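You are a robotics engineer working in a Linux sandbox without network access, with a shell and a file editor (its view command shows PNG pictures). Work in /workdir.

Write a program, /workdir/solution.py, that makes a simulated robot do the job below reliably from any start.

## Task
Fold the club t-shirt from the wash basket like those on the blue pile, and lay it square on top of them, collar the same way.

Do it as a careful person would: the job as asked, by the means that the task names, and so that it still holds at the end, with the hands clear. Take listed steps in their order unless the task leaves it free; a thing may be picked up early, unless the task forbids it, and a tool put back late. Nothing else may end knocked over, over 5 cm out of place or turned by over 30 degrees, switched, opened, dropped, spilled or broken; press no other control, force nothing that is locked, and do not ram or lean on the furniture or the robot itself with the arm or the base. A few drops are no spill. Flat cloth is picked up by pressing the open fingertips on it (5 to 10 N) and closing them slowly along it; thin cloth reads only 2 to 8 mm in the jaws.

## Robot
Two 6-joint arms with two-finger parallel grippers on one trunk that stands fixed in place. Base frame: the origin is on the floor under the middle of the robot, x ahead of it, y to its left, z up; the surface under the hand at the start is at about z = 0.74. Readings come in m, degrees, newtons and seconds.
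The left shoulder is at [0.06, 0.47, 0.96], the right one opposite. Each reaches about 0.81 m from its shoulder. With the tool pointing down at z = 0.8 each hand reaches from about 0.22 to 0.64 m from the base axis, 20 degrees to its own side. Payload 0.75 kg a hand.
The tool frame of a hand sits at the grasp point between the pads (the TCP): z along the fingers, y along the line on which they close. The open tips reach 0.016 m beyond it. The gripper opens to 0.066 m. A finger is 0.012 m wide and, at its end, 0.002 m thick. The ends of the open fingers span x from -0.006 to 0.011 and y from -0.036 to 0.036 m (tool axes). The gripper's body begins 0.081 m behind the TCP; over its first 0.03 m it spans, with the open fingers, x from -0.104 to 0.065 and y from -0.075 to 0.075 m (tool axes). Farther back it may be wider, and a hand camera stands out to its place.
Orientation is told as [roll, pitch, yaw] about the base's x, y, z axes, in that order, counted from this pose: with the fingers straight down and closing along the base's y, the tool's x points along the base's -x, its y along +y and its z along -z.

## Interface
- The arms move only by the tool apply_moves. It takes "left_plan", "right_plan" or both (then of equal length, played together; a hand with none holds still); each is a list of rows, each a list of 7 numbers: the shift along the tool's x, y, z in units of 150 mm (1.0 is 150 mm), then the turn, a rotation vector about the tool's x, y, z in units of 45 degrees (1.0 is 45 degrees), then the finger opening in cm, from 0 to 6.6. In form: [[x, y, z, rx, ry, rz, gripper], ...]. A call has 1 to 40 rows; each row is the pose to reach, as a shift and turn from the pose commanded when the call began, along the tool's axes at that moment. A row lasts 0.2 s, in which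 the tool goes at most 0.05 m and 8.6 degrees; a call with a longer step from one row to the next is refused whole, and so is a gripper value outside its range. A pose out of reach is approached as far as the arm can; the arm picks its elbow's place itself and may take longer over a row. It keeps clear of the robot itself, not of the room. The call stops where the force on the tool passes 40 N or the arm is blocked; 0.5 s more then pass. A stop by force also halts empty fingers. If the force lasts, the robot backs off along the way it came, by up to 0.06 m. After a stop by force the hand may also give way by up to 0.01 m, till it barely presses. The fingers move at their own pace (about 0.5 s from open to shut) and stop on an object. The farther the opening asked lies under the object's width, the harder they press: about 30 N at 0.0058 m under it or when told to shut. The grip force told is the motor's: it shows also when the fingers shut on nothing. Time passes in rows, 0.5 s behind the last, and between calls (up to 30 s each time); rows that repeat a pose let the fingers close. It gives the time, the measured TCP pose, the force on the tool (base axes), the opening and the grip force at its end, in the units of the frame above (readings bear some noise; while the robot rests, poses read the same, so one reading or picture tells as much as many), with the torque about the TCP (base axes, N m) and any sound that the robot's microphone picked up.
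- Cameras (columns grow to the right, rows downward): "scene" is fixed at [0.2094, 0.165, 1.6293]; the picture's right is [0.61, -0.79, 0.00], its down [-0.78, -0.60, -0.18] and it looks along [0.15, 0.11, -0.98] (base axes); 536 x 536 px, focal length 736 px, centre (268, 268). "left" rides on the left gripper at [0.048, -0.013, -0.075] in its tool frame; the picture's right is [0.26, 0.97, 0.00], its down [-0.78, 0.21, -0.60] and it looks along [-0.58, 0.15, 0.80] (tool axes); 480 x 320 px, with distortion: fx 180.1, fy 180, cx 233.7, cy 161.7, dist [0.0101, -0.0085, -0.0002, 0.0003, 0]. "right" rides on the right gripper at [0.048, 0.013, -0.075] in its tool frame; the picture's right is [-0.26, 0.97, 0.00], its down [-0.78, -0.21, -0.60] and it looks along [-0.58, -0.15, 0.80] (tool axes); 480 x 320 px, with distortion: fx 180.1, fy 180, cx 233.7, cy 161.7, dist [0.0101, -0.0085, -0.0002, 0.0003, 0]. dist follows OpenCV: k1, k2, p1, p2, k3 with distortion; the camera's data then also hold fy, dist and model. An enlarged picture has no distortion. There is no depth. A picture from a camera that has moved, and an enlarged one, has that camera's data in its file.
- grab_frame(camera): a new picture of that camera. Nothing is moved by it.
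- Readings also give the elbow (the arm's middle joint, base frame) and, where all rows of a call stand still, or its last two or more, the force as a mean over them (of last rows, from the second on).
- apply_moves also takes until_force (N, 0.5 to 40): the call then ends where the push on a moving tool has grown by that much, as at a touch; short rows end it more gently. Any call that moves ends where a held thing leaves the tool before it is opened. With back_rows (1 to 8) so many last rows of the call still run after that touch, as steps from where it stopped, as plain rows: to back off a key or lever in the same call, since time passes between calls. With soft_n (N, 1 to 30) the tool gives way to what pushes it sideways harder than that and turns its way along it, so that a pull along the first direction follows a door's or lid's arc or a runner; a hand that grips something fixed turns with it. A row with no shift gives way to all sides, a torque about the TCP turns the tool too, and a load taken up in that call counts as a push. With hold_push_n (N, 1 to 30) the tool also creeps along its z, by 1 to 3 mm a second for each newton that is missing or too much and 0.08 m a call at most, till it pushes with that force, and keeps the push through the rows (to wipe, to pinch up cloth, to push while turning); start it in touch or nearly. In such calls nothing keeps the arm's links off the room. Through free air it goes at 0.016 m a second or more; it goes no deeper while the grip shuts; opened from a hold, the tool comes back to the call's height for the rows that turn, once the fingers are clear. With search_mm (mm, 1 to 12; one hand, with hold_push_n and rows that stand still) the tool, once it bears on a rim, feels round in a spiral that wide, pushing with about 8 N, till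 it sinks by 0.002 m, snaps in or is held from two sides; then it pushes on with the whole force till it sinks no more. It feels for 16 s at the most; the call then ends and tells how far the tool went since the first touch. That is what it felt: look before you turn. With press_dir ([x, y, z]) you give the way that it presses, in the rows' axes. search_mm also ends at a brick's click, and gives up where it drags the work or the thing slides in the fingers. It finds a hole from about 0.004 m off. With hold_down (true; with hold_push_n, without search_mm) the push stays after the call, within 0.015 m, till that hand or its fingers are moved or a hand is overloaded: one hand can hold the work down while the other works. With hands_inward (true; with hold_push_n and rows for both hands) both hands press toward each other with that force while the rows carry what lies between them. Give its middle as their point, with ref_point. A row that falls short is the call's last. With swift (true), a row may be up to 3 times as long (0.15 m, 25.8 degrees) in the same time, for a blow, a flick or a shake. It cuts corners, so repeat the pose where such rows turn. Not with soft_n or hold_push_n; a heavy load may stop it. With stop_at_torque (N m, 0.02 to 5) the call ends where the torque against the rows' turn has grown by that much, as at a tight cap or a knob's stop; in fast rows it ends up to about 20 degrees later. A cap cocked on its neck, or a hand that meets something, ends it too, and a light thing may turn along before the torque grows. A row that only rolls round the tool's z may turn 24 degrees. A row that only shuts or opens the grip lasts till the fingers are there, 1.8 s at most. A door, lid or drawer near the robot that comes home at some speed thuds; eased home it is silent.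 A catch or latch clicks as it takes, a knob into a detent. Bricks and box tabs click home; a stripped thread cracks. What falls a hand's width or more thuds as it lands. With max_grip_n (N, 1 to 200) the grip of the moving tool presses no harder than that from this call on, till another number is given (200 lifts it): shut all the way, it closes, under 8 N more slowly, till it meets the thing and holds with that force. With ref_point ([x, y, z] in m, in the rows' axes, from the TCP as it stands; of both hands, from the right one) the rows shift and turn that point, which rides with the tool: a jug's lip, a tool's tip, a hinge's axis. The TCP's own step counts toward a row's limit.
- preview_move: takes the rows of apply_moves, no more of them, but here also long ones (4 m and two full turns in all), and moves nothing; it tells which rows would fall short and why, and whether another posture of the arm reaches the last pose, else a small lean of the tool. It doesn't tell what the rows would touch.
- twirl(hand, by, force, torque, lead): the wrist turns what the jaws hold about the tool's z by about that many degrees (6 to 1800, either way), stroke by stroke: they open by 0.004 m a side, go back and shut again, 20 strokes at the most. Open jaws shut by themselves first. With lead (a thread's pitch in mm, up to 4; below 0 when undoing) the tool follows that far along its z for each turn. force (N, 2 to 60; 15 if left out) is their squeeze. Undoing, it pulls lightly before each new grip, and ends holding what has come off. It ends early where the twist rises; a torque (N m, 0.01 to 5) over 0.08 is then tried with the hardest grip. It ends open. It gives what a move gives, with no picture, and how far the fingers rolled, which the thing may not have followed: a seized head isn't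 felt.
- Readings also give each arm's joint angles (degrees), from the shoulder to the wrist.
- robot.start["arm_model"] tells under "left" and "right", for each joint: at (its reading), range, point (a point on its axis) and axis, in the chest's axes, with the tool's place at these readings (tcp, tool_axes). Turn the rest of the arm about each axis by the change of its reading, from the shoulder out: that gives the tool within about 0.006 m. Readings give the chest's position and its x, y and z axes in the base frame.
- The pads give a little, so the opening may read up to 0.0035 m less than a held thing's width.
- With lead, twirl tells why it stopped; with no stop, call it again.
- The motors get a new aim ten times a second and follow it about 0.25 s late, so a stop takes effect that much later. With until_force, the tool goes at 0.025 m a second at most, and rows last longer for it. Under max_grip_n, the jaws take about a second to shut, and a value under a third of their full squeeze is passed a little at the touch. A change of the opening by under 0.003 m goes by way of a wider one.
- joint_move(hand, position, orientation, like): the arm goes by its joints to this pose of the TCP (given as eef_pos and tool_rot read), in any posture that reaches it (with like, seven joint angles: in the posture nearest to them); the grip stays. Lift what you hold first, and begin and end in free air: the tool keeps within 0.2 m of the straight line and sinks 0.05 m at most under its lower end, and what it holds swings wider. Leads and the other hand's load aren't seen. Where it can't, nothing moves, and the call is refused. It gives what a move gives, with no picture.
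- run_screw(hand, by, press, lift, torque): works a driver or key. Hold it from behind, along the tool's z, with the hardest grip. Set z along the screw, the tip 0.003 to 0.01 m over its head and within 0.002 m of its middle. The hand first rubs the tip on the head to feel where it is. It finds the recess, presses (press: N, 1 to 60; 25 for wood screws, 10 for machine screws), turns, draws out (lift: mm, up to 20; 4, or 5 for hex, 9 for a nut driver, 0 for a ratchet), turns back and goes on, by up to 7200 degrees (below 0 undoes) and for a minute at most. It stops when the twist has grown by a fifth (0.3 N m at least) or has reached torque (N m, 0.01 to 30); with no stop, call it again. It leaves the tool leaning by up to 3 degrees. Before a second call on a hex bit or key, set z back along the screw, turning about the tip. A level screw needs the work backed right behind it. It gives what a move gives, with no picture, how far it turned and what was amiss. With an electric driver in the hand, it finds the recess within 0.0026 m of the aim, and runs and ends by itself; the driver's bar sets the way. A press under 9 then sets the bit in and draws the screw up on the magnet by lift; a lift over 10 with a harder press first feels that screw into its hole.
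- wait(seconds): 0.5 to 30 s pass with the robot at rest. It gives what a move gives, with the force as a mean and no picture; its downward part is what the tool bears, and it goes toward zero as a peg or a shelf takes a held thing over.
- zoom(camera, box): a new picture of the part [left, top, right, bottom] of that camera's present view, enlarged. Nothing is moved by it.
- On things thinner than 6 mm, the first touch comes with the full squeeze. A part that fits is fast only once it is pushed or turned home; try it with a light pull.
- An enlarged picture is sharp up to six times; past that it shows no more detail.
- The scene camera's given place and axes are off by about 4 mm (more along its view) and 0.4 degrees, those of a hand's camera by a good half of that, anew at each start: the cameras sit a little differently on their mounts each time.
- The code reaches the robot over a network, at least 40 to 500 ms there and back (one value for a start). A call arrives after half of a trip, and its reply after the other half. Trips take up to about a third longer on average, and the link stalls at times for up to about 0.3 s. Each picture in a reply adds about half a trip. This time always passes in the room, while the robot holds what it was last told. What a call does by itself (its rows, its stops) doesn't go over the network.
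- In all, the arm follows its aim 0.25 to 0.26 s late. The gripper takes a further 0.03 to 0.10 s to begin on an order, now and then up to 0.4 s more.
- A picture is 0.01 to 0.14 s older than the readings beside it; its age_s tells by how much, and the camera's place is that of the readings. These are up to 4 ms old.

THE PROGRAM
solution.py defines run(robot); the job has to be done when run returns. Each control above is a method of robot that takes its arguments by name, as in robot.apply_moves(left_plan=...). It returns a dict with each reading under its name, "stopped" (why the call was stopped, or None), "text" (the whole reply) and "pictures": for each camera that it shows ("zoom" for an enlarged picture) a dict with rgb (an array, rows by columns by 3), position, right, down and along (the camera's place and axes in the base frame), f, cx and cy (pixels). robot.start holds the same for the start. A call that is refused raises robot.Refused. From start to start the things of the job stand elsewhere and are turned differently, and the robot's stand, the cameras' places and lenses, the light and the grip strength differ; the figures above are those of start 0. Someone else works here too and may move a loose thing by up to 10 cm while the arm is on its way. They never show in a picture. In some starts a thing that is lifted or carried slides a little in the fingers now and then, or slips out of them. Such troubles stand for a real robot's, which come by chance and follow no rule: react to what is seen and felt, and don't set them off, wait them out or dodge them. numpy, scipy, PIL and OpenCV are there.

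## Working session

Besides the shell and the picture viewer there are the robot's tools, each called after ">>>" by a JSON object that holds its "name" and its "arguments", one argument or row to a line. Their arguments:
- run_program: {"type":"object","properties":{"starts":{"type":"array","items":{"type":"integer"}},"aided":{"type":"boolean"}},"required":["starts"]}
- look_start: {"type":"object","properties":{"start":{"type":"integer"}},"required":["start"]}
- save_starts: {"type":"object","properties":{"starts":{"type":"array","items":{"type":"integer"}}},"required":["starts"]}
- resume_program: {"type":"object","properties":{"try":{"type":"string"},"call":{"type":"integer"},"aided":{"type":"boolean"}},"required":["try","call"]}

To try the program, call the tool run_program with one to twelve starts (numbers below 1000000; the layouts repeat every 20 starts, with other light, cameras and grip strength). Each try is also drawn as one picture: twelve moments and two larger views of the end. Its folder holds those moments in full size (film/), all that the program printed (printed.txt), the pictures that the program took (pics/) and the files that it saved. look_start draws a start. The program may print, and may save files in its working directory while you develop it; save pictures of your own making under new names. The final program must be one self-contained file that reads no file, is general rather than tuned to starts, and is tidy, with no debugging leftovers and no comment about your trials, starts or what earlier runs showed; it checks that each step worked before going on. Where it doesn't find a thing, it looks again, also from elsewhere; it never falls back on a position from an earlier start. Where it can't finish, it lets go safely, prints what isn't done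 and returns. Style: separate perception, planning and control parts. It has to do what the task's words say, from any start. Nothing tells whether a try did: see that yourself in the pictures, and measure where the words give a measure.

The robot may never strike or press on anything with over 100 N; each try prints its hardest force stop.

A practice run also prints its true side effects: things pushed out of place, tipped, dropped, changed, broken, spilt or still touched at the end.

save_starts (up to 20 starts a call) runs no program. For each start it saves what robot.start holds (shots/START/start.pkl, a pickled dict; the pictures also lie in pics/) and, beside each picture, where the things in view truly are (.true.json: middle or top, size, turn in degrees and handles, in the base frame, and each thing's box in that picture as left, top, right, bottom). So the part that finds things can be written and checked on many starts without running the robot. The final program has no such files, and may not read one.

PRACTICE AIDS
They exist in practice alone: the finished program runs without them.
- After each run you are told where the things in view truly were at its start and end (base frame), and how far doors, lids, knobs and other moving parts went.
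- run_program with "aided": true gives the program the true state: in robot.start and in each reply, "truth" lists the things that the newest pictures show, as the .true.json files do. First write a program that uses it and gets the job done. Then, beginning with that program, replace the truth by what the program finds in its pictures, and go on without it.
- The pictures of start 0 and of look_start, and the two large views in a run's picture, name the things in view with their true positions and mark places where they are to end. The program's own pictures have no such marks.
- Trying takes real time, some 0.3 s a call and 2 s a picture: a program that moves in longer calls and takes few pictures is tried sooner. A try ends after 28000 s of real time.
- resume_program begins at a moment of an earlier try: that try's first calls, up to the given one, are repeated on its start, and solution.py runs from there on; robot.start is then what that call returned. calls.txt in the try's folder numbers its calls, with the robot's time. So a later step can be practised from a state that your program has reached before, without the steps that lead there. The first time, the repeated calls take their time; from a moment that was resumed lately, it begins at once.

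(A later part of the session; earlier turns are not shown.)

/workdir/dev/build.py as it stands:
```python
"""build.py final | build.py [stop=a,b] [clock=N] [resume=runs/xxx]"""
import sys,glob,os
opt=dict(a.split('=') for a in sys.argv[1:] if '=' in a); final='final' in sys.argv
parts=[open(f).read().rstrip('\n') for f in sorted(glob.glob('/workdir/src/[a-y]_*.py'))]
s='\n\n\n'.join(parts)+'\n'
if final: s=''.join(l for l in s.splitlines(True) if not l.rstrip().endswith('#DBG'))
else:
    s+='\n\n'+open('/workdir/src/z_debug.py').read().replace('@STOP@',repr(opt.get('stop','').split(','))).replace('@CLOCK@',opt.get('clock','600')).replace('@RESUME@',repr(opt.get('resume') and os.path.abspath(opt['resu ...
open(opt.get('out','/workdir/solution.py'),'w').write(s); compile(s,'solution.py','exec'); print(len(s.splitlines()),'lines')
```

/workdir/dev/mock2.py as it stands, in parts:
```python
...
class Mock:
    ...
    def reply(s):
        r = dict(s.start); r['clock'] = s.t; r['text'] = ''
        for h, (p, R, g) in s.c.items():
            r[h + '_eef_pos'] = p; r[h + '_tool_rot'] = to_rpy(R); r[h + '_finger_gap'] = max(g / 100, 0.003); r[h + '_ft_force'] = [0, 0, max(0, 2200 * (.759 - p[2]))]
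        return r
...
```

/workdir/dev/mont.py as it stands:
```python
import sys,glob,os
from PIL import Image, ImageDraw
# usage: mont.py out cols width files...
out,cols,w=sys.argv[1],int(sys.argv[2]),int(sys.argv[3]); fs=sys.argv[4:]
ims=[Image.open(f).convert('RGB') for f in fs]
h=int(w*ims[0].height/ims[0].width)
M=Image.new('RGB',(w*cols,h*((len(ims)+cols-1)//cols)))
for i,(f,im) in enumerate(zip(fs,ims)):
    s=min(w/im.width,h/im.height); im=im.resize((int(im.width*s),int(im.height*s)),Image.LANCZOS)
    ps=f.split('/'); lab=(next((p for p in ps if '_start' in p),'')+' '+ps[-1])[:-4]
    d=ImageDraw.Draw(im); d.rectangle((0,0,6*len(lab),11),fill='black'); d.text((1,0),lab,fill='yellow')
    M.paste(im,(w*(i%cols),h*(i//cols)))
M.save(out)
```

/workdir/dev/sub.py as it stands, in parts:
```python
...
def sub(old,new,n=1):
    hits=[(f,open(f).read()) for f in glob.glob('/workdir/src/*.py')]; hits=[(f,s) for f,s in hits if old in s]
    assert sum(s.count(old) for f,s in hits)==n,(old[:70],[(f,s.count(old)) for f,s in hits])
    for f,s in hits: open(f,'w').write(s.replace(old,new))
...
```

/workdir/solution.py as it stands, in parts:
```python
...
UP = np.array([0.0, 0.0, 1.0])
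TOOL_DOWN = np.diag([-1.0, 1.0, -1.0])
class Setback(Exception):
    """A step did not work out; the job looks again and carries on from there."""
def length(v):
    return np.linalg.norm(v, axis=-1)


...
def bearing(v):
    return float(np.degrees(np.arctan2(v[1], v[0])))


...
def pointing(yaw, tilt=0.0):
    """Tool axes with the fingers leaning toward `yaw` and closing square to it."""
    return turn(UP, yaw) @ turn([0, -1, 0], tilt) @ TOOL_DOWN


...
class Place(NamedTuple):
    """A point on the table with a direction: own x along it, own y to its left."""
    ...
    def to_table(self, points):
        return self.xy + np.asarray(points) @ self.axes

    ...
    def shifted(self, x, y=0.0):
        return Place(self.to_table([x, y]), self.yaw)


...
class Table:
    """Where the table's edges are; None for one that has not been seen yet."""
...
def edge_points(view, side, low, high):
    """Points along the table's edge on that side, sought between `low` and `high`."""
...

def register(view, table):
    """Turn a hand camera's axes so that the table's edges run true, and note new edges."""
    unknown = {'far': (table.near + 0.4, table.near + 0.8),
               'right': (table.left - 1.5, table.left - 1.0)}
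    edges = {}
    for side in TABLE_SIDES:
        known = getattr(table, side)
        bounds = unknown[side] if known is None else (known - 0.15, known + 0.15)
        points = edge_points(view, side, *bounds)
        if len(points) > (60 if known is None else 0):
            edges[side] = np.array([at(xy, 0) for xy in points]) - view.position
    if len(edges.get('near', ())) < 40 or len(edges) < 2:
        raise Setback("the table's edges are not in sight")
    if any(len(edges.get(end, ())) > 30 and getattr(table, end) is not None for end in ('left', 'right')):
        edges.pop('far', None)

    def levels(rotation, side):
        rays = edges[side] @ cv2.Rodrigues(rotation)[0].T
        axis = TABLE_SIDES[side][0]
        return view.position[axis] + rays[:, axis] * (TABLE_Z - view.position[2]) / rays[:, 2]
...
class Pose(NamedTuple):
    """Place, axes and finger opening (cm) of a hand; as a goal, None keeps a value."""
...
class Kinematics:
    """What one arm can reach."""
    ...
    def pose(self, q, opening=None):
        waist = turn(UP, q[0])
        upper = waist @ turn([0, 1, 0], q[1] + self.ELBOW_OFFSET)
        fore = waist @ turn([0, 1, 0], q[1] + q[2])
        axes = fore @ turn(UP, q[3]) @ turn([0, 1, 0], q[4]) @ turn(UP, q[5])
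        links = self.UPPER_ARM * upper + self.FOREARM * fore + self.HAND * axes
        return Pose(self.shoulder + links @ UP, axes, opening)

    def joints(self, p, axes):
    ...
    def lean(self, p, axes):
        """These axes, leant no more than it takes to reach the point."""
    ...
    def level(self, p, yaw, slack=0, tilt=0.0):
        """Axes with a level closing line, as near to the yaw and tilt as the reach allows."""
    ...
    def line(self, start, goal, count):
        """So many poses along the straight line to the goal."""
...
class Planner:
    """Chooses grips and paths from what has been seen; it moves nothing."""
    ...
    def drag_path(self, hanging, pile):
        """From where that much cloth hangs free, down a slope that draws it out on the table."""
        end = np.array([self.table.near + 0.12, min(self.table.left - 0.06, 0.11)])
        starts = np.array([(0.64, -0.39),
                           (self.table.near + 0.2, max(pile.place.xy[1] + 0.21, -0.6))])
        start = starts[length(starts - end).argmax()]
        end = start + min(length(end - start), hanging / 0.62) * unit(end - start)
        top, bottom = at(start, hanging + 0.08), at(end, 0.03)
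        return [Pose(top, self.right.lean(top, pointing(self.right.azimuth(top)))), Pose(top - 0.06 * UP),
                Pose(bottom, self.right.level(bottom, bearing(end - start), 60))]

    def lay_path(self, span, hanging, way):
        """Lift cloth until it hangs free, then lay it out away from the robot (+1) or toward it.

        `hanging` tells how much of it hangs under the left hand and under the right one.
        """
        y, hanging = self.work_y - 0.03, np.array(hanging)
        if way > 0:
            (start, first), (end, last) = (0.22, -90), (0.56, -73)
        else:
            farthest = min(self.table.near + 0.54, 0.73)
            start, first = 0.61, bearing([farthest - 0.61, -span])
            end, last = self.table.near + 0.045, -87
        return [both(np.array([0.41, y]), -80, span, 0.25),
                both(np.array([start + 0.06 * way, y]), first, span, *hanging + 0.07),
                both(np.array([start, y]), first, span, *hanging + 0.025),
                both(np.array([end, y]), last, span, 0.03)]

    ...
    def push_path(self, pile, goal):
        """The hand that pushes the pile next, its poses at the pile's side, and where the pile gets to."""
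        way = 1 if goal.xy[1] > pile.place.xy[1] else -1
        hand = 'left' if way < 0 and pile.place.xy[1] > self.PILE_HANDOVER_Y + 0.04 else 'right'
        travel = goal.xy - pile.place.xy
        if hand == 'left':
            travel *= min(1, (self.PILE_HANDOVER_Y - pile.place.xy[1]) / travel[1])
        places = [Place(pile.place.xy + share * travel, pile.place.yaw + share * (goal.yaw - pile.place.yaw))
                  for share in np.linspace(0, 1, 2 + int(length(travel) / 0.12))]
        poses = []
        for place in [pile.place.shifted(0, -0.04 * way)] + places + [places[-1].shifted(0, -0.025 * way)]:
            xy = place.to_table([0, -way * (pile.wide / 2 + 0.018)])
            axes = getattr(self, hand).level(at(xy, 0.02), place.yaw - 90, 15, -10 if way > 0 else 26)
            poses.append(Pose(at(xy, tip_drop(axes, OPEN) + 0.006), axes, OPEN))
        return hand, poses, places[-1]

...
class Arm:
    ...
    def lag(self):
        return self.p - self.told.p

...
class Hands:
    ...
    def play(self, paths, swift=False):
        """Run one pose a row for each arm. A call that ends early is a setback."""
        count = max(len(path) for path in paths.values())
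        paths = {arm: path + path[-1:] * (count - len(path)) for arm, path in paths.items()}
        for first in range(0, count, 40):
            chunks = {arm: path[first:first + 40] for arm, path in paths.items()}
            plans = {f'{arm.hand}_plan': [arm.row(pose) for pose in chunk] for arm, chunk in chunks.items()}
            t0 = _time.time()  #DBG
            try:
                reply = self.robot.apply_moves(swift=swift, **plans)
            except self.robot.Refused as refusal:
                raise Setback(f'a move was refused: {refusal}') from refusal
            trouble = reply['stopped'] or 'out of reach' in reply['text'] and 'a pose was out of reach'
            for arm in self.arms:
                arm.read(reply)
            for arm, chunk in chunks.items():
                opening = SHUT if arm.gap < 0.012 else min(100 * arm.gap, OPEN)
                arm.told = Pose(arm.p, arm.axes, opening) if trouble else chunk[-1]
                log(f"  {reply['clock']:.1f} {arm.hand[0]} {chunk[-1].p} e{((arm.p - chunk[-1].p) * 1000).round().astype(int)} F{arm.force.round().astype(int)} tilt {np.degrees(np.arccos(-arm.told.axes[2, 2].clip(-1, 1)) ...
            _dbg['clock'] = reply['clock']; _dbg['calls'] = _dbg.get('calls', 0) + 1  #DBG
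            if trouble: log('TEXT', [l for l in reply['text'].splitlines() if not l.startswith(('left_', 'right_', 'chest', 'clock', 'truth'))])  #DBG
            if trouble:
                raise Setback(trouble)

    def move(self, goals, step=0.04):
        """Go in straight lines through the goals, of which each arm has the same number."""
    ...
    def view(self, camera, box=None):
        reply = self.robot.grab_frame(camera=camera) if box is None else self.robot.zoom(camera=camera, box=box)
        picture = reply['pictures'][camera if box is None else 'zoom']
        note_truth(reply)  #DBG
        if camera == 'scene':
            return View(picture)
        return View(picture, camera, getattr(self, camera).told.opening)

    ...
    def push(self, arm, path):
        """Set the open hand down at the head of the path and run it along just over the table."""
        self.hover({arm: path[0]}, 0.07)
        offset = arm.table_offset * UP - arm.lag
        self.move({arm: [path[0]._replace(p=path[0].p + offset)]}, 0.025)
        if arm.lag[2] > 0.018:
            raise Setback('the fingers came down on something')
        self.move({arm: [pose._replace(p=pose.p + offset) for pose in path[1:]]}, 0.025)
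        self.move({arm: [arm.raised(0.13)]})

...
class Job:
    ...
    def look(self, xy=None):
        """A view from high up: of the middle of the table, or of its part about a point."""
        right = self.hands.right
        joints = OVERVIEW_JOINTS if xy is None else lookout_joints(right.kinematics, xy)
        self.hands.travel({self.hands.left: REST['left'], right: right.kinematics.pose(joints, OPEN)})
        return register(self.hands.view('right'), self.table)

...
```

View /tmp/m.png

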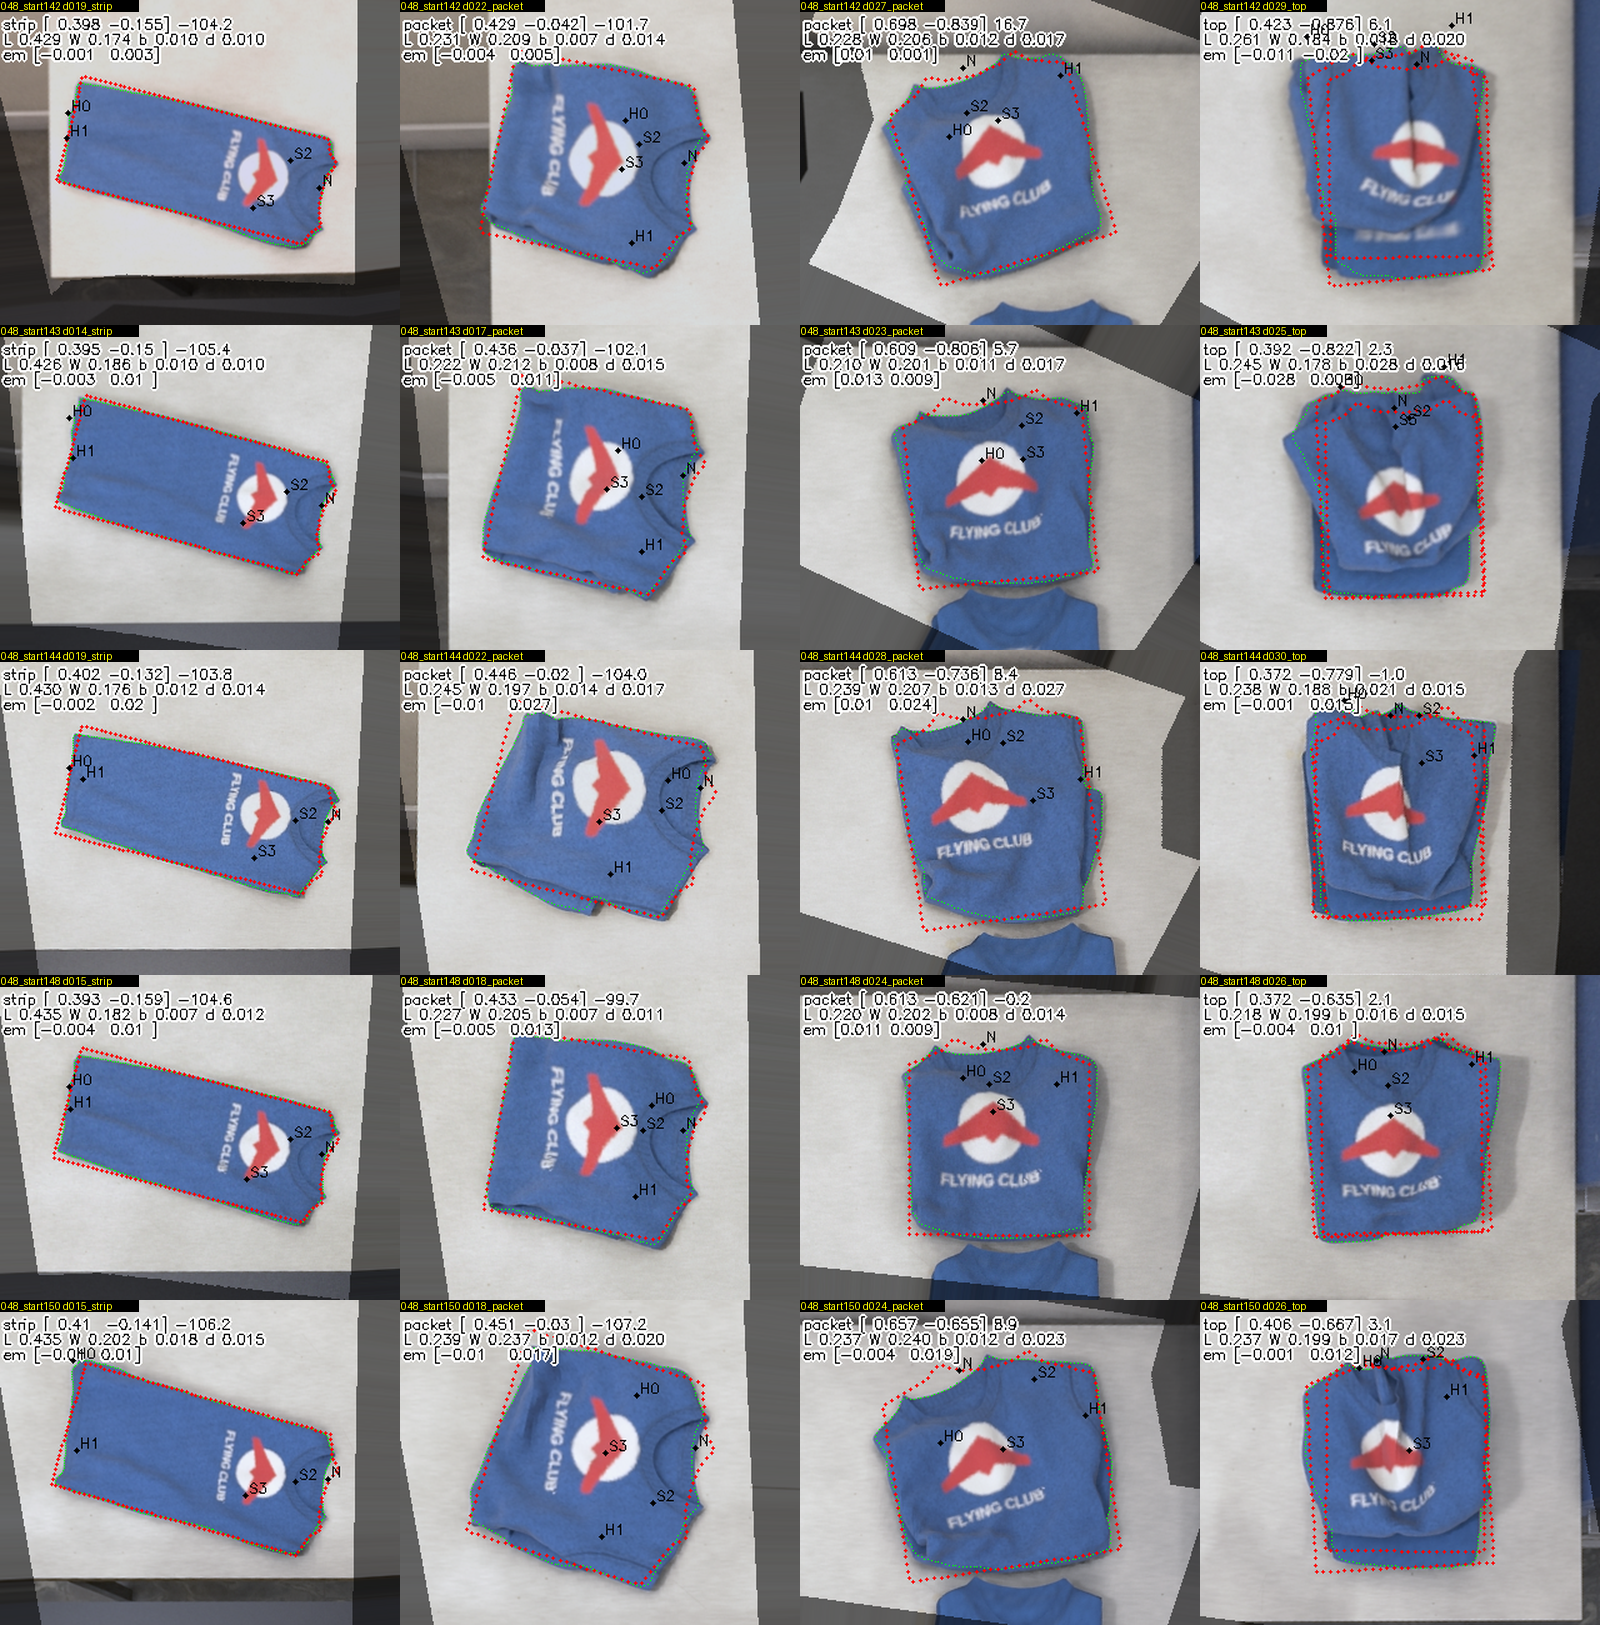

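```bash
cd /workdir && ls runs | tr '\n' ' '; ls runs/028*/ runs/028*/pics | head -60; grep -n -A28 "STEP halve" runs/048_start143/log.txt | cut -c1-200
```

```text
002_start1 003_start0 004_start0 005_start0 006_start0 007_start0 007_start1 007_start10 007_start12 007_start15 007_start17 007_start18 007_start19 007_start2 007_start3 007_start5 007_start7 008_start25 008_start45 008_start5 008_start65 009_start25 009_start45 009_start5 009_start65 010_start5 011_start5 012_start5 013_start5 014_start1 014_start18 014_start5 015_start0 015_start10 015_start18 015_start2 015_start3 015_start5 016_start12 016_start15 016_start2 016_start3 016_start5 016_start7 017_start12 018_start12 019_start12 020_start12 021_start12 022_start12 023_start12 024_start12 025_start12 026_start12 027_start12 028_start12 029_start12 030_start12 031_start12 032_start12 033_start12 034_start12 035_start12 036_start12 037_start12 038_start12 039_start12 040_start12 041_start12 042_start12 043_start12 044_start12 045_start100 045_start101 045_start102 045_start103 045_start104 045_start105 045_start106 045_start107 045_start108 045_start109 045_start110 045_start111 046_start112 046_start113 046_start114 046_start115 046_start116 046_start117 046_start118 046_start119 047_start120 047_start121 047_start123 047_start125 047_start132 047_start139 048_start140 048_start142 048_start143 048_start144 048_start148 048_start150 runs/028_start12/:
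calls.txt
film
film.png
log.txt
pics
printed.txt
solution.py

runs/028_start12/pics:
095_scene.json
095_scene.png
103_left.json
103_left.png
107_scene.json
107_scene.png
112_right.json
112_right.png
115_scene.json
115_scene.png
116_left.json
116_left.png
118_right.json
118_right.png
121_scene.json
121_scene.png
122_scene.json
122_scene.png
123_zoom.json
123_zoom.png
114:STEP halve at 139.4
115-  142.1 l [0.25 0.6  1.07] e[ 4 -1 -1] F[1 2 2] tilt 0 gap 36.3 t2
116-  142.1 r [ 0.109 -0.275  1.459] e[ 1  2 -4] F[ 0 -1 -3] tilt 61 gap 65.7 t2
117-register [ 3.2  1.1 -1.6] {'near': (163, 0.183, 0.003), 'left': (128, 0.142, 0.001)}
118-FOLDED |strip [ 0.395 -0.15 ] -105.4|L 0.426 W 0.186 b 0.010 d 0.010|em [-0.003  0.01 ] TRUE [[0.503, 0.058, 0.742], [0.439, 0.051, 0.742], [0.386, -0.291, 0.745], [0.336, -0.221, 0.741]] neck [0.
119-  145.8 l [ 0.327 -0.118  0.874] e[-11   3  -9] F[-2  3  1] tilt 30 gap 50.3 t3
120-  145.8 r [ 0.469 -0.157  0.874] e[-1 -1 -6] F[0 1 1] tilt 20 gap 49.8 t3
121-  146.7 l [ 0.327 -0.118  0.804] e[-6  2 -2] F[ 0 -1  0] tilt 30 gap 50.3 t1
122-  146.7 r [ 0.469 -0.157  0.804] e[-1 -1 -5] F[0 0 1] tilt 20 gap 49.8 t1
123-shift left [ 0.012 -0.004] 0.024
124-shift right [ 0.012 -0.01 ] 0.001
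125-  147.8 l [ 0.345 -0.124  0.775] e[-5  6 -9] F[-2  3  1] tilt 30 gap 50.3 t2
126-  147.8 r [ 0.482 -0.167  0.778] e[-7 -3 -8] F[-3 -3  1] tilt 20 gap 49.8 t2
127-  148.8 l [ 0.343 -0.128  0.759] e[-1  1  6] F[-1  3  8] tilt 30 gap 50.5 t7
128-  148.8 r [ 0.488 -0.165  0.762] e[-4  1  1] F[-5 -3 10] tilt 20 gap 49.6 t7
129-  154.4 l [ 0.343 -0.128  0.759] e[ 0 -1  5] F[-2  3  7] tilt 30 gap 6.3 t61
130-  154.4 r [ 0.488 -0.165  0.762] e[-2  2  2] F[-3 -2  9] tilt 20 gap 6.7 t61
131-  156.6 l [ 0.328 -0.161  0.958] e[ -5   3 -31] F[ 1  0 -2] tilt 37 gap 6.3 t18
132-  156.6 r [ 0.471 -0.206  0.941] e[ -6   1 -21] F[ 0  0 -1] tilt 20 gap 6.5 t18
133-  158.5 l [ 0.362 -0.035  0.907] e[ -3   1 -18] F[ 2 -3  0] tilt 35 gap 6.3 t11
134-  158.5 r [ 0.505 -0.081  0.892] e[ -4  -2 -12] F[-3 -3  1] tilt 11 gap 6.5 t11
135-  160.3 l [0.39  0.066 0.787] e[-2  0  1] F[1 0 0] tilt 35 gap 6.3 t12
136-  160.3 r [0.533 0.021 0.78 ] e[ -5  -4 -11] F[-2 -2  2] tilt 28 gap 6.3 t12
137-  162.2 l [0.371 0.072 0.907] e[ -1   7 -15] F[-1  1 -1] tilt 35 gap 40.3 t12
138-  162.2 r [0.552 0.015 0.9  ] e[ -7  -1 -35] F[-1  0 -1] tilt 31 gap 40.3 t12
139-STEP turn_packet at 162.2
140-  165.0 l [0.25 0.6  1.07] e[ 4 -1  0] F[1 0 1] tilt 0 gap 36.3 t2
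141-  165.0 r [ 0.109 -0.275  1.459] e[ 0  3 -3] F[ 0  0 -1] tilt 61 gap 65.9 t2
142-register [ 3.3  1.1 -2. ] {'near': (153, 0.183, 0.003), 'left': (130, 0.142, 0.001)}
```

```bash
cd /workdir && python3 dev/mont.py /tmp/m.png 4 480 runs/028_start12/pics/{095_scene,107_scene,115_scene,116_left,118_right,121_scene,122_scene,123_zoom}.png; tail -30 runs/028_start12/solution.py | cut -c1-220
```

```text
import sys; sys.path.insert(0,'/workdir/dev')
from ex import *
def run(robot):
    L,A=resumed(robot)
    u,v=heading(-69),heading(21)
    pl=np.array([0.41,-0.004])+0.016*u-0.085*v; pr=np.array([0.56,-0.396])-0.102*v-0.035*u
    pinch({L:(pl,-69),A:(pr,111)},4.0,{L:-80,A:100})
    sp=np.linalg.norm((L.p-A.p)[:2])+0.012; b=-107; u,v=heading(b),heading(b+90); e=np.array([0.39,0.06])
    go2(L,A,[P([.38,0.02],-77,sp,.2,.2),P([.33,0.07],-100,sp,.38,.40)])
    go2(L,A,[P([.33,0.07],-100,sp,.30,.35),P(e+0.21*v,b,sp,.19,.215),P(e+0.15*v,b,sp,.12,.145),P(e+0.07*v,b,sp,.065,.08),P(e,b,sp,.03,.035,roll=10)],step=0.03); robot.grab_frame(camera='left')
    go2(L,A,[((None,None,4.0),)*2,P(e-0.015*v-0.01*u,b,sp+.02,.15,.15)])
    s=finish(robot,L,A); nk=np.array(s['neck'][:2])
    m=e+u*(0.18 if MOCK else (nk-e)@u-0.222); pl=m+0.002*v; pr=m+0.15*v
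    pinch({L:(pl,b+90),A:(pr,b+90)},5.0,{L:-20,A:0},tilt={L:25,A:-20}); robot.grab_frame(camera='right')
    def Q(y,h,g=None,s=0): return (at([0.30-s,y],h),pointing(-10,25),g),(at([0.452+s,y],h),pointing(0,-20),g)
    go2(L,A,[((L.p+[-0.015,-0.03,0.12],),(A.p+[-0.015,-0.03,0.12],)),Q(-0.19,0.28)],step=0.03); tr(robot,('scene',)); robot.grab_frame(camera='left')
    go2(L,A,[Q(-0.15,0.22),Q(0.06,0.04)],step=0.03); robot.grab_frame(camera='right')
    go2(L,A,[((None,None,4.0),)*2,Q(0.07,0.15,s=0.02)])
    s=finish(robot,L,A); zoom_at(robot,'scene',[0.37,-0.05,0.76],0.32)
```

View /tmp/m.png

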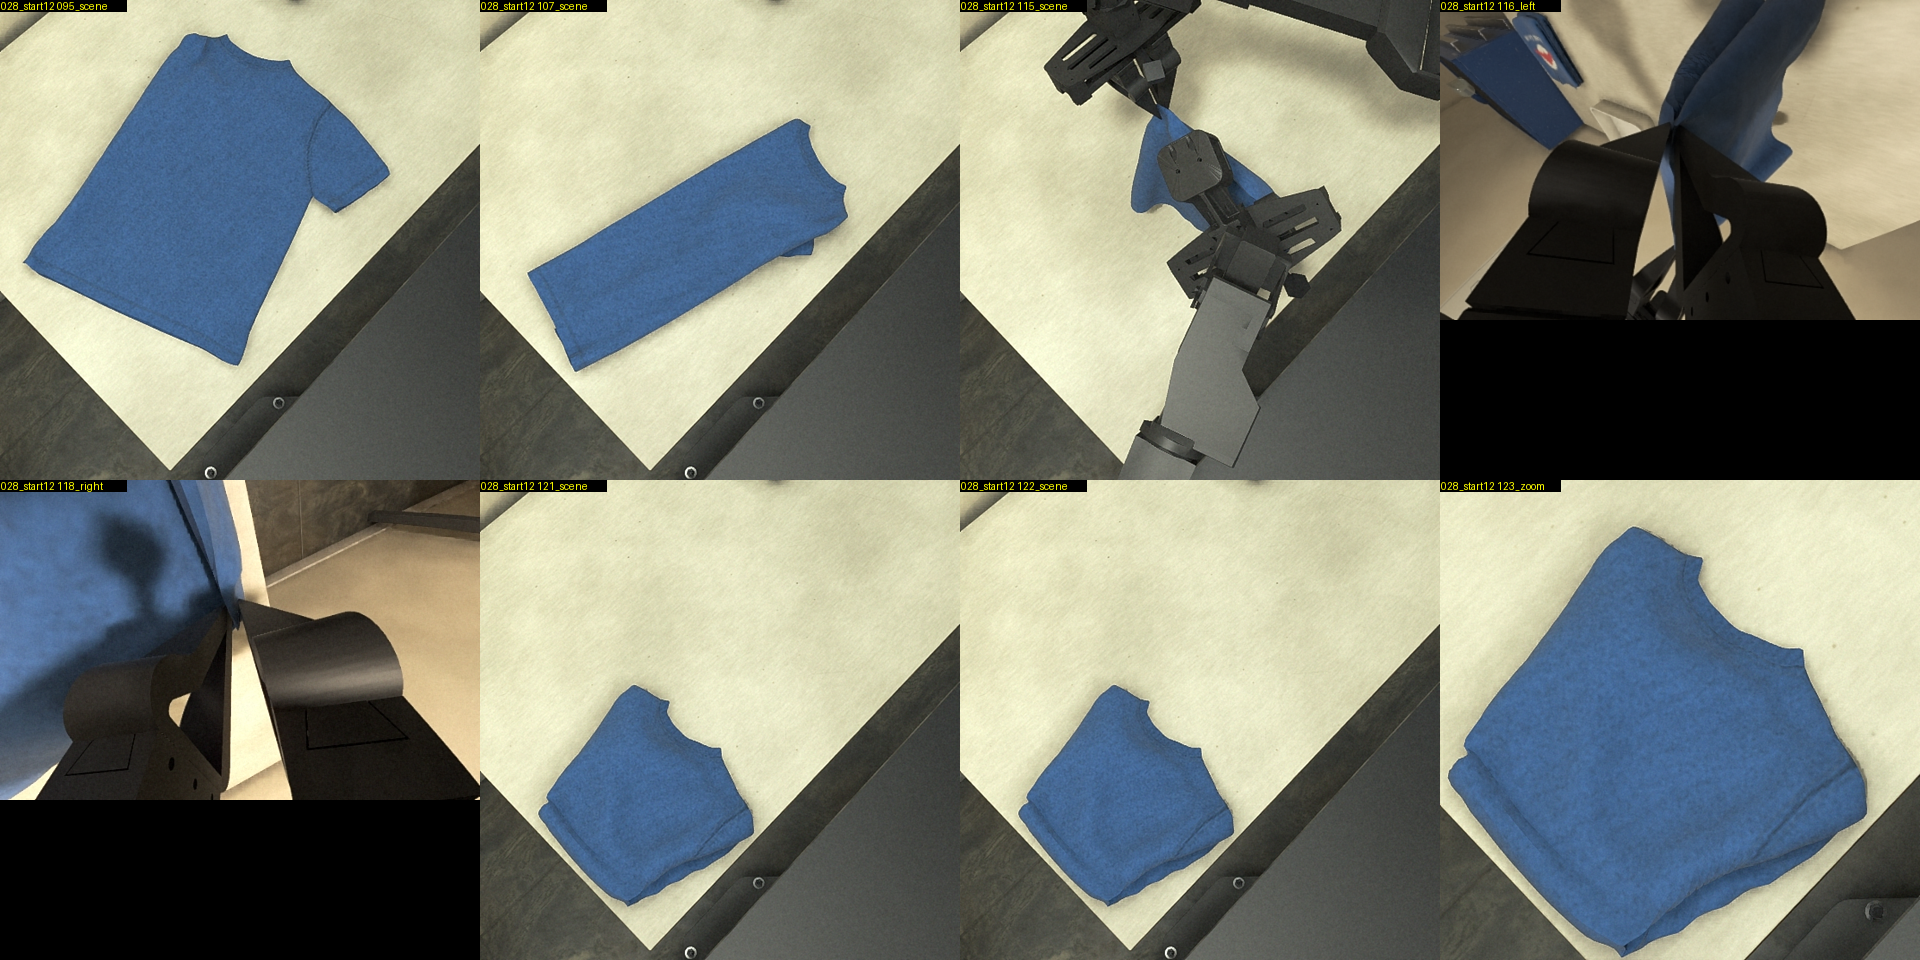

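```bash
cd /workdir && grep -n -B6 -A3 "TEXT" runs/048_start148/log.txt | cut -c1-520; grep -n -B4 -A12 "TEXT" runs/048_start140/log.txt | cut -c1-420 | head -50; grep FOLDED /tmp/mock12/log.txt | head -5
```

```text
68-  92.7 r [ 0.497 -0.306  0.754] e[ 1 -1  4] F[-1  0  8] tilt 0 gap 4.0 t26
69-  92.7 l [0.31  0.107 0.759] e[-10   2  -3] F[-6  4  9] tilt 0 gap 3.3 t26
70-  96.1 l [0.55 0.09 1.12] e[ -1  -1 -15] F[-3  3 -3] tilt 36 gap 3.3 t18
71-  96.1 r [ 0.656 -0.371  1.12 ] e[  3   1 -14] F[-3  0 -1] tilt 32 gap 3.5 t18
72-  100.0 l [0.224 0.09  0.77 ] e[6 2 0] F[ 0 -1  0] tilt 15 gap 3.3 t19
73-  100.0 r [ 0.249 -0.382  0.77 ] e[ 4 -1  5] F[1 0 1] tilt 15 gap 3.5 t19
74:TEXT clock: 100.0
75-left_eef_pos: [0.2297, 0.0923, 0.7696]
76-left_tool_rot: [0.1, -14.8, -86.6]
77-left_ft_force: [-0.2, -1.3, 0.4]
50-  68.2 r [ 0.65  -0.21   0.755] e[1 5 5] F[-2 -3  7] tilt 36 gap 2.7 t8
51-  70.0 r [ 0.65 -0.21  0.99] e[  0   5 -13] F[-2 -1  0] tilt 36 gap 2.7 t10
52-  72.6 r [ 0.706 -0.39   1.32 ] e[ 11   5 -12] F[0 1 2] tilt 81 gap 2.7 t12
53-  76.8 r [0.356 0.11  0.77 ] e[ 194 -195  168] F[ 0 -2  0] tilt 22 gap 2.7 t21
54:TEXT clock: 76.8
55-left_eef_pos: [0.2515, 0.5984, 1.0655]
56-left_tool_rot: [0.1, 0.8, 29.6]
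57-left_ft_force: [0.1, -0.2, -0.2]
58-left_torque: [0.05, 0.01, 0.01]
59-left_finger_gap: 0.0357
60-left_finger_force: 0.1
61-left_joint angles: [-33.7, -23.8, 0.0, 112.5, -0.2, 92.1, -4.1]
62-left_elbow: [0.005, 0.4331, 1.2589]
63-right_eef_pos: [0.5497, -0.0849, 0.9384]
64-right_tool_rot: [9.4, -20.4, 68.5]
65-right_ft_force: [-0.2, -2.2, 
66-SETBACK stopped in row 17 (right hand): the arm was blocked; the commanded pose is now the measured one
67-  79.1 r [0.4  0.02 0.78] e[  88 -144  121] F[-80 -52 -12] tilt 23 gap 2.7 t10
68:TEXT clock: 79.1
69-left_eef_pos: [0.2516, 0.5984, 1.0655]
70-left_tool_rot: [0.1, 0.8, 29.6]
71-left_ft_force: [-0.5, -0.1, -0.3]
72-left_torque: [-0.01, 0.0, 0.03]
73-left_finger_gap: 0.0357
74-left_finger_force: 0.0
75-left_joint angles: [-33.7, -23.8, 0.0, 112.5, -0.2, 92.1, -4.1]
76-left_elbow: [0.005, 0.4331, 1.2589]
77-right_eef_pos: [0.4882, -0.1236, 0.9007]
78-right_tool_rot: [22.8, 0.3, 65.5]
79-right_ft_force: [-80.5, -51.5
80-  80.7 r [0.4  0.02 0.78] e[  48 -161  139] F[-61 -36 -10] tilt 34 gap 2.7 t7
81:TEXT clock: 80.7
82-left_eef_pos: [0.2516, 0.5984, 1.0655]
83-left_tool_rot: [0.1, 0.8, 29.6]
84-left_ft_force: [-0.1, -0.8, -0.4]
85-left_torque: [-0.02, 0.01, -0.01]
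86-left_finger_gap: 0.0357
87-left_finger_force: 0.0
88-left_joint angles: [-33.7, -23.8, 0.0, 112.5, -0.2, 92.1, -4.1]
89-left_elbow: [0.005, 0.4331, 1.2589]
90-right_eef_pos: [0.448, -0.1412, 0.9188]
91-right_tool_rot: [32.0, 12.6, 64.1]
92-right_ft_force: [-60.9, -36
93-STEP spread at 80.7
FOLDED |pile [ 0.43  -0.895] 0.5|L 0.230 W 0.192 b 0.003 d 0.002|em [ 0.001 -0.001] 
FOLDED |strip [ 0.407 -0.163] -106.9|L 0.434 W 0.181 b 0.003 d 0.002|em [ 0.001 -0.001] 
FOLDED |packet [ 0.454 -0.03 ] -107.1|L 0.235 W 0.191 b 0.003 d 0.002|em [ 0.001 -0.   ] 
FOLDED |pile [ 0.435 -0.94 ] 0.9|L 0.236 W 0.199 b 0.004 d 0.002|em [-0.002  0.001] 
FOLDED |pile [ 0.435 -0.94 ] 1.0|L 0.235 W 0.199 b 0.004 d 0.002|em [-0.002  0.001] 
```

```bash
cd /workdir && sed -n 1,5p runs/048_start140/calls.txt | cut -c1-250; grep -n -E " (7[0-9]|8[0-3])\.[0-9]" runs/048_start140/calls.txt | cut -c1-300; ls runs/048_start140/film; grep -n -E " (9[6-9]|10[0-3])\.[0-9]" runs/048_start148/calls.txt | cut -c1-300; grep -n -B3 "FOLDED |pile" /tmp/mock12/log.txt | head -12 | cut -c1-250
```

```text
1 3.1 s apply_moves
2 3.3 s grab_frame
3 4.7 s apply_moves
4 4.9 s grab_frame
5 5.3 s zoom
41:41 70.0 s apply_moves
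42:42 72.6 s apply_moves
43:43 76.8 s apply_moves
44:44 79.1 s apply_moves
45:45 80.7 s apply_moves
00_0s.png
01_16s.png
02_38s.png
03_62s.png
04_84s.png
05_113s.png
06_140s.png
07_180s.png
08_214s.png
09_268s.png
10_316s.png
11_391s.png
54:54 96.1 s apply_moves
55:55 100.0 s apply_moves
56:56 100.9 s apply_moves
57:57 102.7 s apply_moves
58:58 103.5 s apply_moves
4-basket 0.96 Place(xy=array([ 0.421, -0.132]), yaw=14)
5-  3.8 r [ 0.288 -0.594  1.466] e[0 0 0] F[0 0 0] tilt 65 gap 66.0 q[39  2 82  0 98 39] t0
6-register [-0.  -0.1 -0.3] {'near': (169, 0.23, 0.001), 'far': (112, 0.83, 0.001)}
7:FOLDED |pile [ 0.43  -0.895] 0.5|L 0.230 W 0.192 b 0.003 d 0.002|em [ 0.001 -0.001] 
--
154-STEP fetch_pile at 155.4
155-  158.7 r [ 0.282 -0.603  1.466] e[0 0 0] F[0 0 0] tilt 65 gap 66.0 q[39  2 82  0 98 39] t0
156-register [-2.8 -0.1 -0.2] {'near': (171, 0.23, 0.002), 'far': (100, 0.845, 0.007), 'right': (76, -1.169, 0.006)}
157:FOLDED |pile [ 0.435 -0.94 ] 0.9|L 0.236 W 0.199 b 0.004 d 0.002|em [-0.002  0.001] 
--
159-STEP fetch_pile at 158.70000000000002
160-  159.6 r [ 0.275 -0.614  1.466] e[0 0 0] F[0 0 0] tilt 65 gap 66.0 q[39  2 82  0 98 39] t0
```

```bash
cd /workdir && for s in 047_start120 047_start121 047_start123 047_start125 047_start132 047_start139 048_start140 048_start142 048_start143 048_start144 048_start148 048_start150; do echo $s; grep -B1 -E "FOLDED \|(pile|top)" runs/$s/log.txt | grep -v "^--" | cut -c1-170; done; cat > /tmp/k.py <<'EOF'
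import runpy, numpy as np
S=runpy.run_path('/workdir/runs/048_start140/solution.py'); globals().update(S)
k=Kinematics('right'); pl=Planner(Kinematics('left'),k,Table(.236,.39))
class P: place=Place(np.array([.433,-.588]),0)
path=pl.drag_path(.5,P)
a=path[0]._replace(opening=0); ps=k.line(a,path[1],2); ps+=k.line(ps[-1],path[2],18)
for p in ps: print(p.p, k.joints(p.p,p.axes).round())
R=Rotation.from_euler('xyz',[9.4,-20.4,68.5],degrees=True).as_matrix()@TOOL_DOWN
print(k.joints(np.array([0.5497, -0.0849, 0.9384]),R))
EOF
python3 /tmp/k.py
```

```text
047_start120
047_start121
047_start123
047_start125
047_start132
047_start139
048_start140
register [ 0.3 -2.9  0.8] {'near': (129, 0.236, 0.001), 'left': (63, 0.39, 0.002), 'right': (123, -0.793, 0.003)}
FOLDED |pile [ 0.431 -0.578] 0.4|L 0.221 W 0.177 b 0.004 d 0.010|em [ 0.002 -0.   ] 
048_start142
register [-3.3  3.6  0.5] {'near': (161, 0.224, 0.002), 'far': (228, 0.83, 0.001), 'right': (110, -1.108, 0.006)}
FOLDED |pile [ 0.424 -0.891] 0.9|L 0.222 W 0.177 b 0.005 d 0.011|em [0.001 0.001] 
register [-1.8  3.1 -0.9] {'near': (164, 0.224, 0.001), 'right': (106, -1.108, 0.005)}
FOLDED |pile [ 0.428 -0.886] 1.0|L 0.224 W 0.178 b 0.005 d 0.011|em [0.001 0.001] 
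register [-3.1  3.9  0.4] {'near': (162, 0.224, 0.001), 'right': (138, -1.109, 0.003)}
FOLDED |top [ 0.423 -0.876] 6.1|L 0.261 W 0.184 b 0.018 d 0.020|em [-0.011 -0.02 ] TRUE [[0.562, -0.773, 0.75], [0.575, -0.935, 0.756], [0.554, -0.848, 0.775], [0.536, -0
048_start143
register [-0.4 -1.8 -0.9] {'near': (165, 0.183, 0.001), 'far': (103, 0.776, 0.001), 'right': (83, -1.033, 0.004)}
FOLDED |pile [ 0.379 -0.823] 1.5|L 0.220 W 0.175 b 0.006 d 0.011|em [0.003 0.001] 
register [-1.  -1.7  0.3] {'near': (169, 0.183, 0.001), 'right': (116, -1.034, 0.003)}
FOLDED |pile [ 0.378 -0.828] 1.4|L 0.219 W 0.174 b 0.005 d 0.010|em [0.003 0.001] 
register [-0.5 -1.8 -1.1] {'near': (167, 0.184, 0.002), 'right': (112, -1.033, 0.002)}
FOLDED |top [ 0.392 -0.822] 2.3|L 0.245 W 0.178 b 0.028 d 0.016|em [-0.028  0.003] TRUE [[0.503, -0.757, 0.772], [0.526, -0.873, 0.776], [0.469, -0.835, 0.801], [0.459, -
048_start144
register [ 4.8 -2.1  1.2] {'near': (166, 0.184, 0.001), 'far': (115, 0.782, 0.001)}
FOLDED |pile [ 0.38  -0.772] 1.0|L 0.221 W 0.177 b 0.005 d 0.011|em [0.001 0.   ] 
register [ 4.5 -2.2  1.2] {'near': (155, 0.184, 0.001), 'far': (117, 0.783, 0.001)}
FOLDED |pile [ 0.37  -0.777] 4.9|L 0.218 W 0.179 b 0.004 d 0.008|em [-0. -0.] 
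register [ 4.5 -2.2  1.2] {'near': (168, 0.184, 0.001), 'far': (118, 0.782, 0.001)}
FOLDED |top [ 0.372 -0.779] -1.0|L 0.238 W 0.188 b 0.021 d 0.015|em [-0.001  0.015] TRUE [[0.496, -0.718, 0.784], [0.435, -0.863, 0.797], [0.479, -0.802, 0.781], [0.427, 
048_start148
register [-0.4  0.1 -0.1] {'near': (138, 0.179, 0.001), 'left': (43, 0.34, 0.0), 'right': (118, -0.856, 0.002)}
FOLDED |pile [ 0.377 -0.638] 1.0|L 0.224 W 0.179 b 0.004 d 0.010|em [-0.     0.001] 
register [-0.4  0.2 -0.2] {'near': (138, 0.18, 0.001), 'left': (36, 0.34, 0.001), 'right': (139, -0.856, 0.003)}
FOLDED |pile [ 0.377 -0.638] 1.0|L 0.224 W 0.180 b 0.004 d 0.010|em [0. 0.] 
register [-0.4  0.2 -0.2] {'near': (136, 0.179, 0.001), 'left': (37, 0.341, 0.0), 'right': (144, -0.857, 0.002)}
FOLDED |top [ 0.372 -0.635] 2.1|L 0.218 W 0.199 b 0.016 d 0.015|em [-0.004  0.01 ] TRUE [[0.444, -0.586, 0.795], [0.453, -0.717, 0.789], [0.429, -0.623, 0.788], [0.395, -
048_start150
register [ 3.4 -1.1  2.9] {'near': (160, 0.225, 0.001), 'left': (27, 0.298, 0.001), 'far': (155, 0.82, 0.001)}
FOLDED |pile [ 0.422 -0.677] 1.0|L 0.222 W 0.178 b 0.005 d 0.010|em [0.002 0.   ] 
register [ 3.3 -1.1  3.3] {'near': (157, 0.225, 0.003), 'left': (26, 0.297, 0.001), 'far': (158, 0.822, 0.001)}
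FOLDED |pile [ 0.414 -0.674] -0.5|L 0.215 W 0.177 b 0.005 d 0.009|em [0.002 0.001] 
register [ 3.3 -1.2  2.8] {'near': (156, 0.225, 0.001), 'left': (26, 0.298, 0.001), 'far': (160, 0.821, 0.001)}
FOLDED |top [ 0.406 -0.667] 3.1|L 0.237 W 0.199 b 0.017 d 0.023|em [-0.001  0.012] TRUE [[0.51, -0.622, 0.783], [0.478, -0.721, 0.797], [0.52, -0.694, 0.791], [0.418, -0.
[ 0.706 -0.39   1.29 ] [ 7. 24. 45. -0. 31.  0.]
[ 0.706 -0.39   1.26 ] [ 7. 21. 55. -0. 23.  0.]
[ 0.687 -0.362  1.233] [  9.  17.  66.   9.  19. -11.]
[ 0.667 -0.334  1.206] [ 11.  14.  74.  19.  17. -23.]
[ 0.648 -0.307  1.178] [ 13.  12.  80.  28.  16. -36.]
[ 0.628 -0.279  1.151] [ 15.  11.  85.  37.  16. -47.]
[ 0.609 -0.251  1.124] [ 18.  10.  89.  44.  16. -56.]
[ 0.589 -0.223  1.097] [ 21.  10.  93.  48.  17. -64.]
[ 0.57  -0.196  1.069] [ 24.  11.  95.  51.  18. -69.]
[ 0.55  -0.168  1.042] [ 26.  13.  96.  53.  19. -73.]
[ 0.531 -0.14   1.015] [ 30.  15.  97.  53.  20. -75.]
[ 0.512 -0.112  0.988] [ 33.  18.  96.  52.  21. -77.]
[ 0.492 -0.084  0.961] [ 36.  21.  95.  51.  23. -77.]
[ 0.473 -0.057  0.933] [ 39.  25.  93.  49.  25. -77.]
[ 0.453 -0.029  0.906] [ 42.  29.  89.  46.  27. -76.]
[ 0.434 -0.001  0.879] [ 45.  34.  85.  43.  30. -74.]
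[0.414 0.027 0.852] [ 48.  40.  79.  40.  34. -72.]
[0.395 0.054 0.824] [ 51.  46.  71.  37.  38. -70.]
[0.375 0.082 0.797] [ 53.  54.  61.  34.  44. -67.]
[0.356 0.11  0.77 ] [ 56.  63.  47.  31.  52. -64.]
None
```

```bash
cd /workdir/dev && cat sub.py && cat > /tmp/e6.py <<'EOF'
from sub import *
sub('''def register(view, table):
    """Turn a hand camera's axes so that the table's edges run true, and note new edges."""''','''def register(view, table, basket):
    """Turn a hand camera's axes so that the table's edges run true, and note new edges."""''')
sub('''        points = edge_points(view, side, *bounds)
''','''        points = edge_points(view, side, *bounds)
        if side == 'far':
            points = points[length(points - basket.xy) > 0.25]
''')
sub("register(self.hands.view('right'), self.table)","register(self.hands.view('right'), self.table, self.basket)")
sub("Pose(bottom, self.right.level(bottom, bearing(end - start), 60))]","Pose(bottom, self.right.lean(bottom, pointing(bearing(end - start))))]")
sub("end, last = self.table.near + 0.045, -87","end, last = max(self.table.near + 0.045, 0.24), -87")
sub('''            if trouble:
                raise Setback(trouble)''','''            if reply['stopped'] or trouble and any(length(arm.p - chunk[-1].p) > 0.025 for arm, chunk in chunks.items()):
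                raise Setback(trouble)''')
sub('''[pile.place.shifted(0, -0.04 * way)] + places + [places[-1].shifted(0, -0.025 * way)]:
            xy = place.to_table([0, -way * (pile.wide / 2 + 0.018)])''','''[pile.place.shifted(0, -0.022 * way)] + places + [places[-1].shifted(0, -0.025 * way)]:
            xy = place.to_table([-0.02 if place.xy[1] < -0.8 else -0.008, -way * (pile.wide / 2 + 0.014)])''')
sub('''        self.move({arm: [path[0]._replace(p=path[0].p + offset)]}, 0.025)
        if arm.lag[2] > 0.018:
            raise Setback('the fingers came down on something')
        self.move({arm: [pose._replace(p=pose.p + offset) for pose in path[1:]]}, 0.025)''','''        free = arm.force[2]
        self.move({arm: [Pose(path[0].p + offset + 0.026 * UP)]}, 0.02)
        if arm.force[2] - free > 7:
            raise Setback('the fingers came down on something')
        self.move({arm: [pose._replace(p=pose.p + offset) for pose in path]}, 0.025)''')
EOF
PYTHONPATH=. python3 /tmp/e6.py && cd .. && python3 dev/build.py && sed -i "s#/workdir/runs/048_start140/solution.py#/workdir/solution.py#" /tmp/k.py && python3 /tmp/k.py && time python3 -W ignore dev/mock2.py 12 3; grep -E "STEP|FOLDED|SETB" /tmp/mock3/log.txt | cut -c1-150 | head -30
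```

```text
import glob
def sub(old,new,n=1):
    hits=[(f,open(f).read()) for f in glob.glob('/workdir/src/*.py')]; hits=[(f,s) for f,s in hits if old in s]
    assert sum(s.count(old) for f,s in hits)==n,(old[:70],[(f,s.count(old)) for f,s in hits])
    for f,s in hits: open(f,'w').write(s.replace(old,new))
def between(a,b,new):
    hits=[(f,open(f).read()) for f in glob.glob('/workdir/src/*.py')]; hits=[(f,s) for f,s in hits if a in s]
    assert len(hits)==1 and hits[0][1].count(a)==1,(a,len(hits))
    f,s=hits[0]; i=s.index(a); j=s.index(b,i+1) if b else len(s); open(f,'w').write(s[:i]+new+s[j:])
1639 lines
[ 0.64 -0.39  1.29] [ 8. 15. 48. -0. 51.  0.]
[ 0.64 -0.39  1.26] [ 8. 12. 59. -0. 43.  0.]
[ 0.624 -0.362  1.233] [11.  8. 68.  1. 39. -5.]
[ 0.608 -0.334  1.206] [ 13.   6.  76.   3.  36. -10.]
[ 0.593 -0.307  1.178] [ 16.   5.  82.   4.  33. -15.]
[ 0.577 -0.279  1.151] [ 20.   4.  86.   4.  31. -19.]
[ 0.561 -0.251  1.124] [ 23.   4.  90.   4.  29. -23.]
[ 0.545 -0.223  1.097] [ 26.   5.  93.   4.  28. -26.]
[ 0.53  -0.196  1.069] [ 30.   6.  95.   4.  27. -29.]
[ 0.514 -0.168  1.042] [ 33.   9.  96.   3.  26. -32.]
[ 0.498 -0.14   1.015] [ 37.  11.  96.   3.  26. -34.]
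[ 0.482 -0.112  0.988] [ 40.  15.  95.   2.  27. -36.]
[ 0.466 -0.084  0.961] [ 43.  19.  93.   1.  28. -38.]
[ 0.451 -0.057  0.933] [ 47.  23.  90.   1.  29. -40.]
[ 0.435 -0.029  0.906] [ 50.  28.  86.   0.  31. -43.]
[ 0.419 -0.001  0.879] [ 53.  34.  81.  -0.  34. -45.]
[0.403 0.027 0.852] [ 55.  40.  74.  -0.  38. -48.]
[0.388 0.054 0.824] [ 58.  47.  66.  -0.  44. -51.]
[0.372 0.082 0.797] [ 61.  55.  54.  -0.  50. -54.]
[0.356 0.11  0.77 ] [ 63.  67.  35.  -0.  61. -57.]
None
12 state 7 time 240 basket [0.005 0.   ]
spread: the shirt is not in sight
spread: the shirt is not in sight
spread: the shirt is not in sight
spread: the shirt is not in sight
spread: the shirt is not in sight
spread: the shirt is not in sight
spread: the shirt is not in sight
spread: the shirt is not in sight
spread: the shirt is not in sight
3 state 7 time 218 basket [ 0.218 -0.521]
STEP survey at 0
FOLDED |pile [ 0.379 -0.832] 0.9|L 0.228 W 0.190 b 0.003 d 0.002|em [ 0.002 -0.001] 
STEP park_basket at 3.8000000000000003
STEP park_basket at 16.9
STEP spread at 20.799999999999997
STEP spread at 35.9
STEP spread at 57.1
STEP spread at 76.9
STEP spread at 98.7
STEP spread at 119.3
STEP spread at 139.49999999999997
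STEP spread at 163.99999999999994
SETBACK the shirt is not in sight
STEP spread at 171.1999999999999
SETBACK the shirt is not in sight
STEP spread at 176.9999999999999
SETBACK the shirt is not in sight
STEP spread at 182.79999999999987
SETBACK the shirt is not in sight
STEP spread at 188.59999999999985
SETBACK the shirt is not in sight
STEP spread at 194.39999999999984
SETBACK the shirt is not in sight
STEP spread at 200.19999999999982
SETBACK the shirt is not in sight
STEP spread at 205.9999999999998
SETBACK the shirt is not in sight
STEP spread at 211.79999999999978
SETBACK the shirt is not in sight
real	0m25.857s
user	0m25.552s
sys	0m1.343s
```

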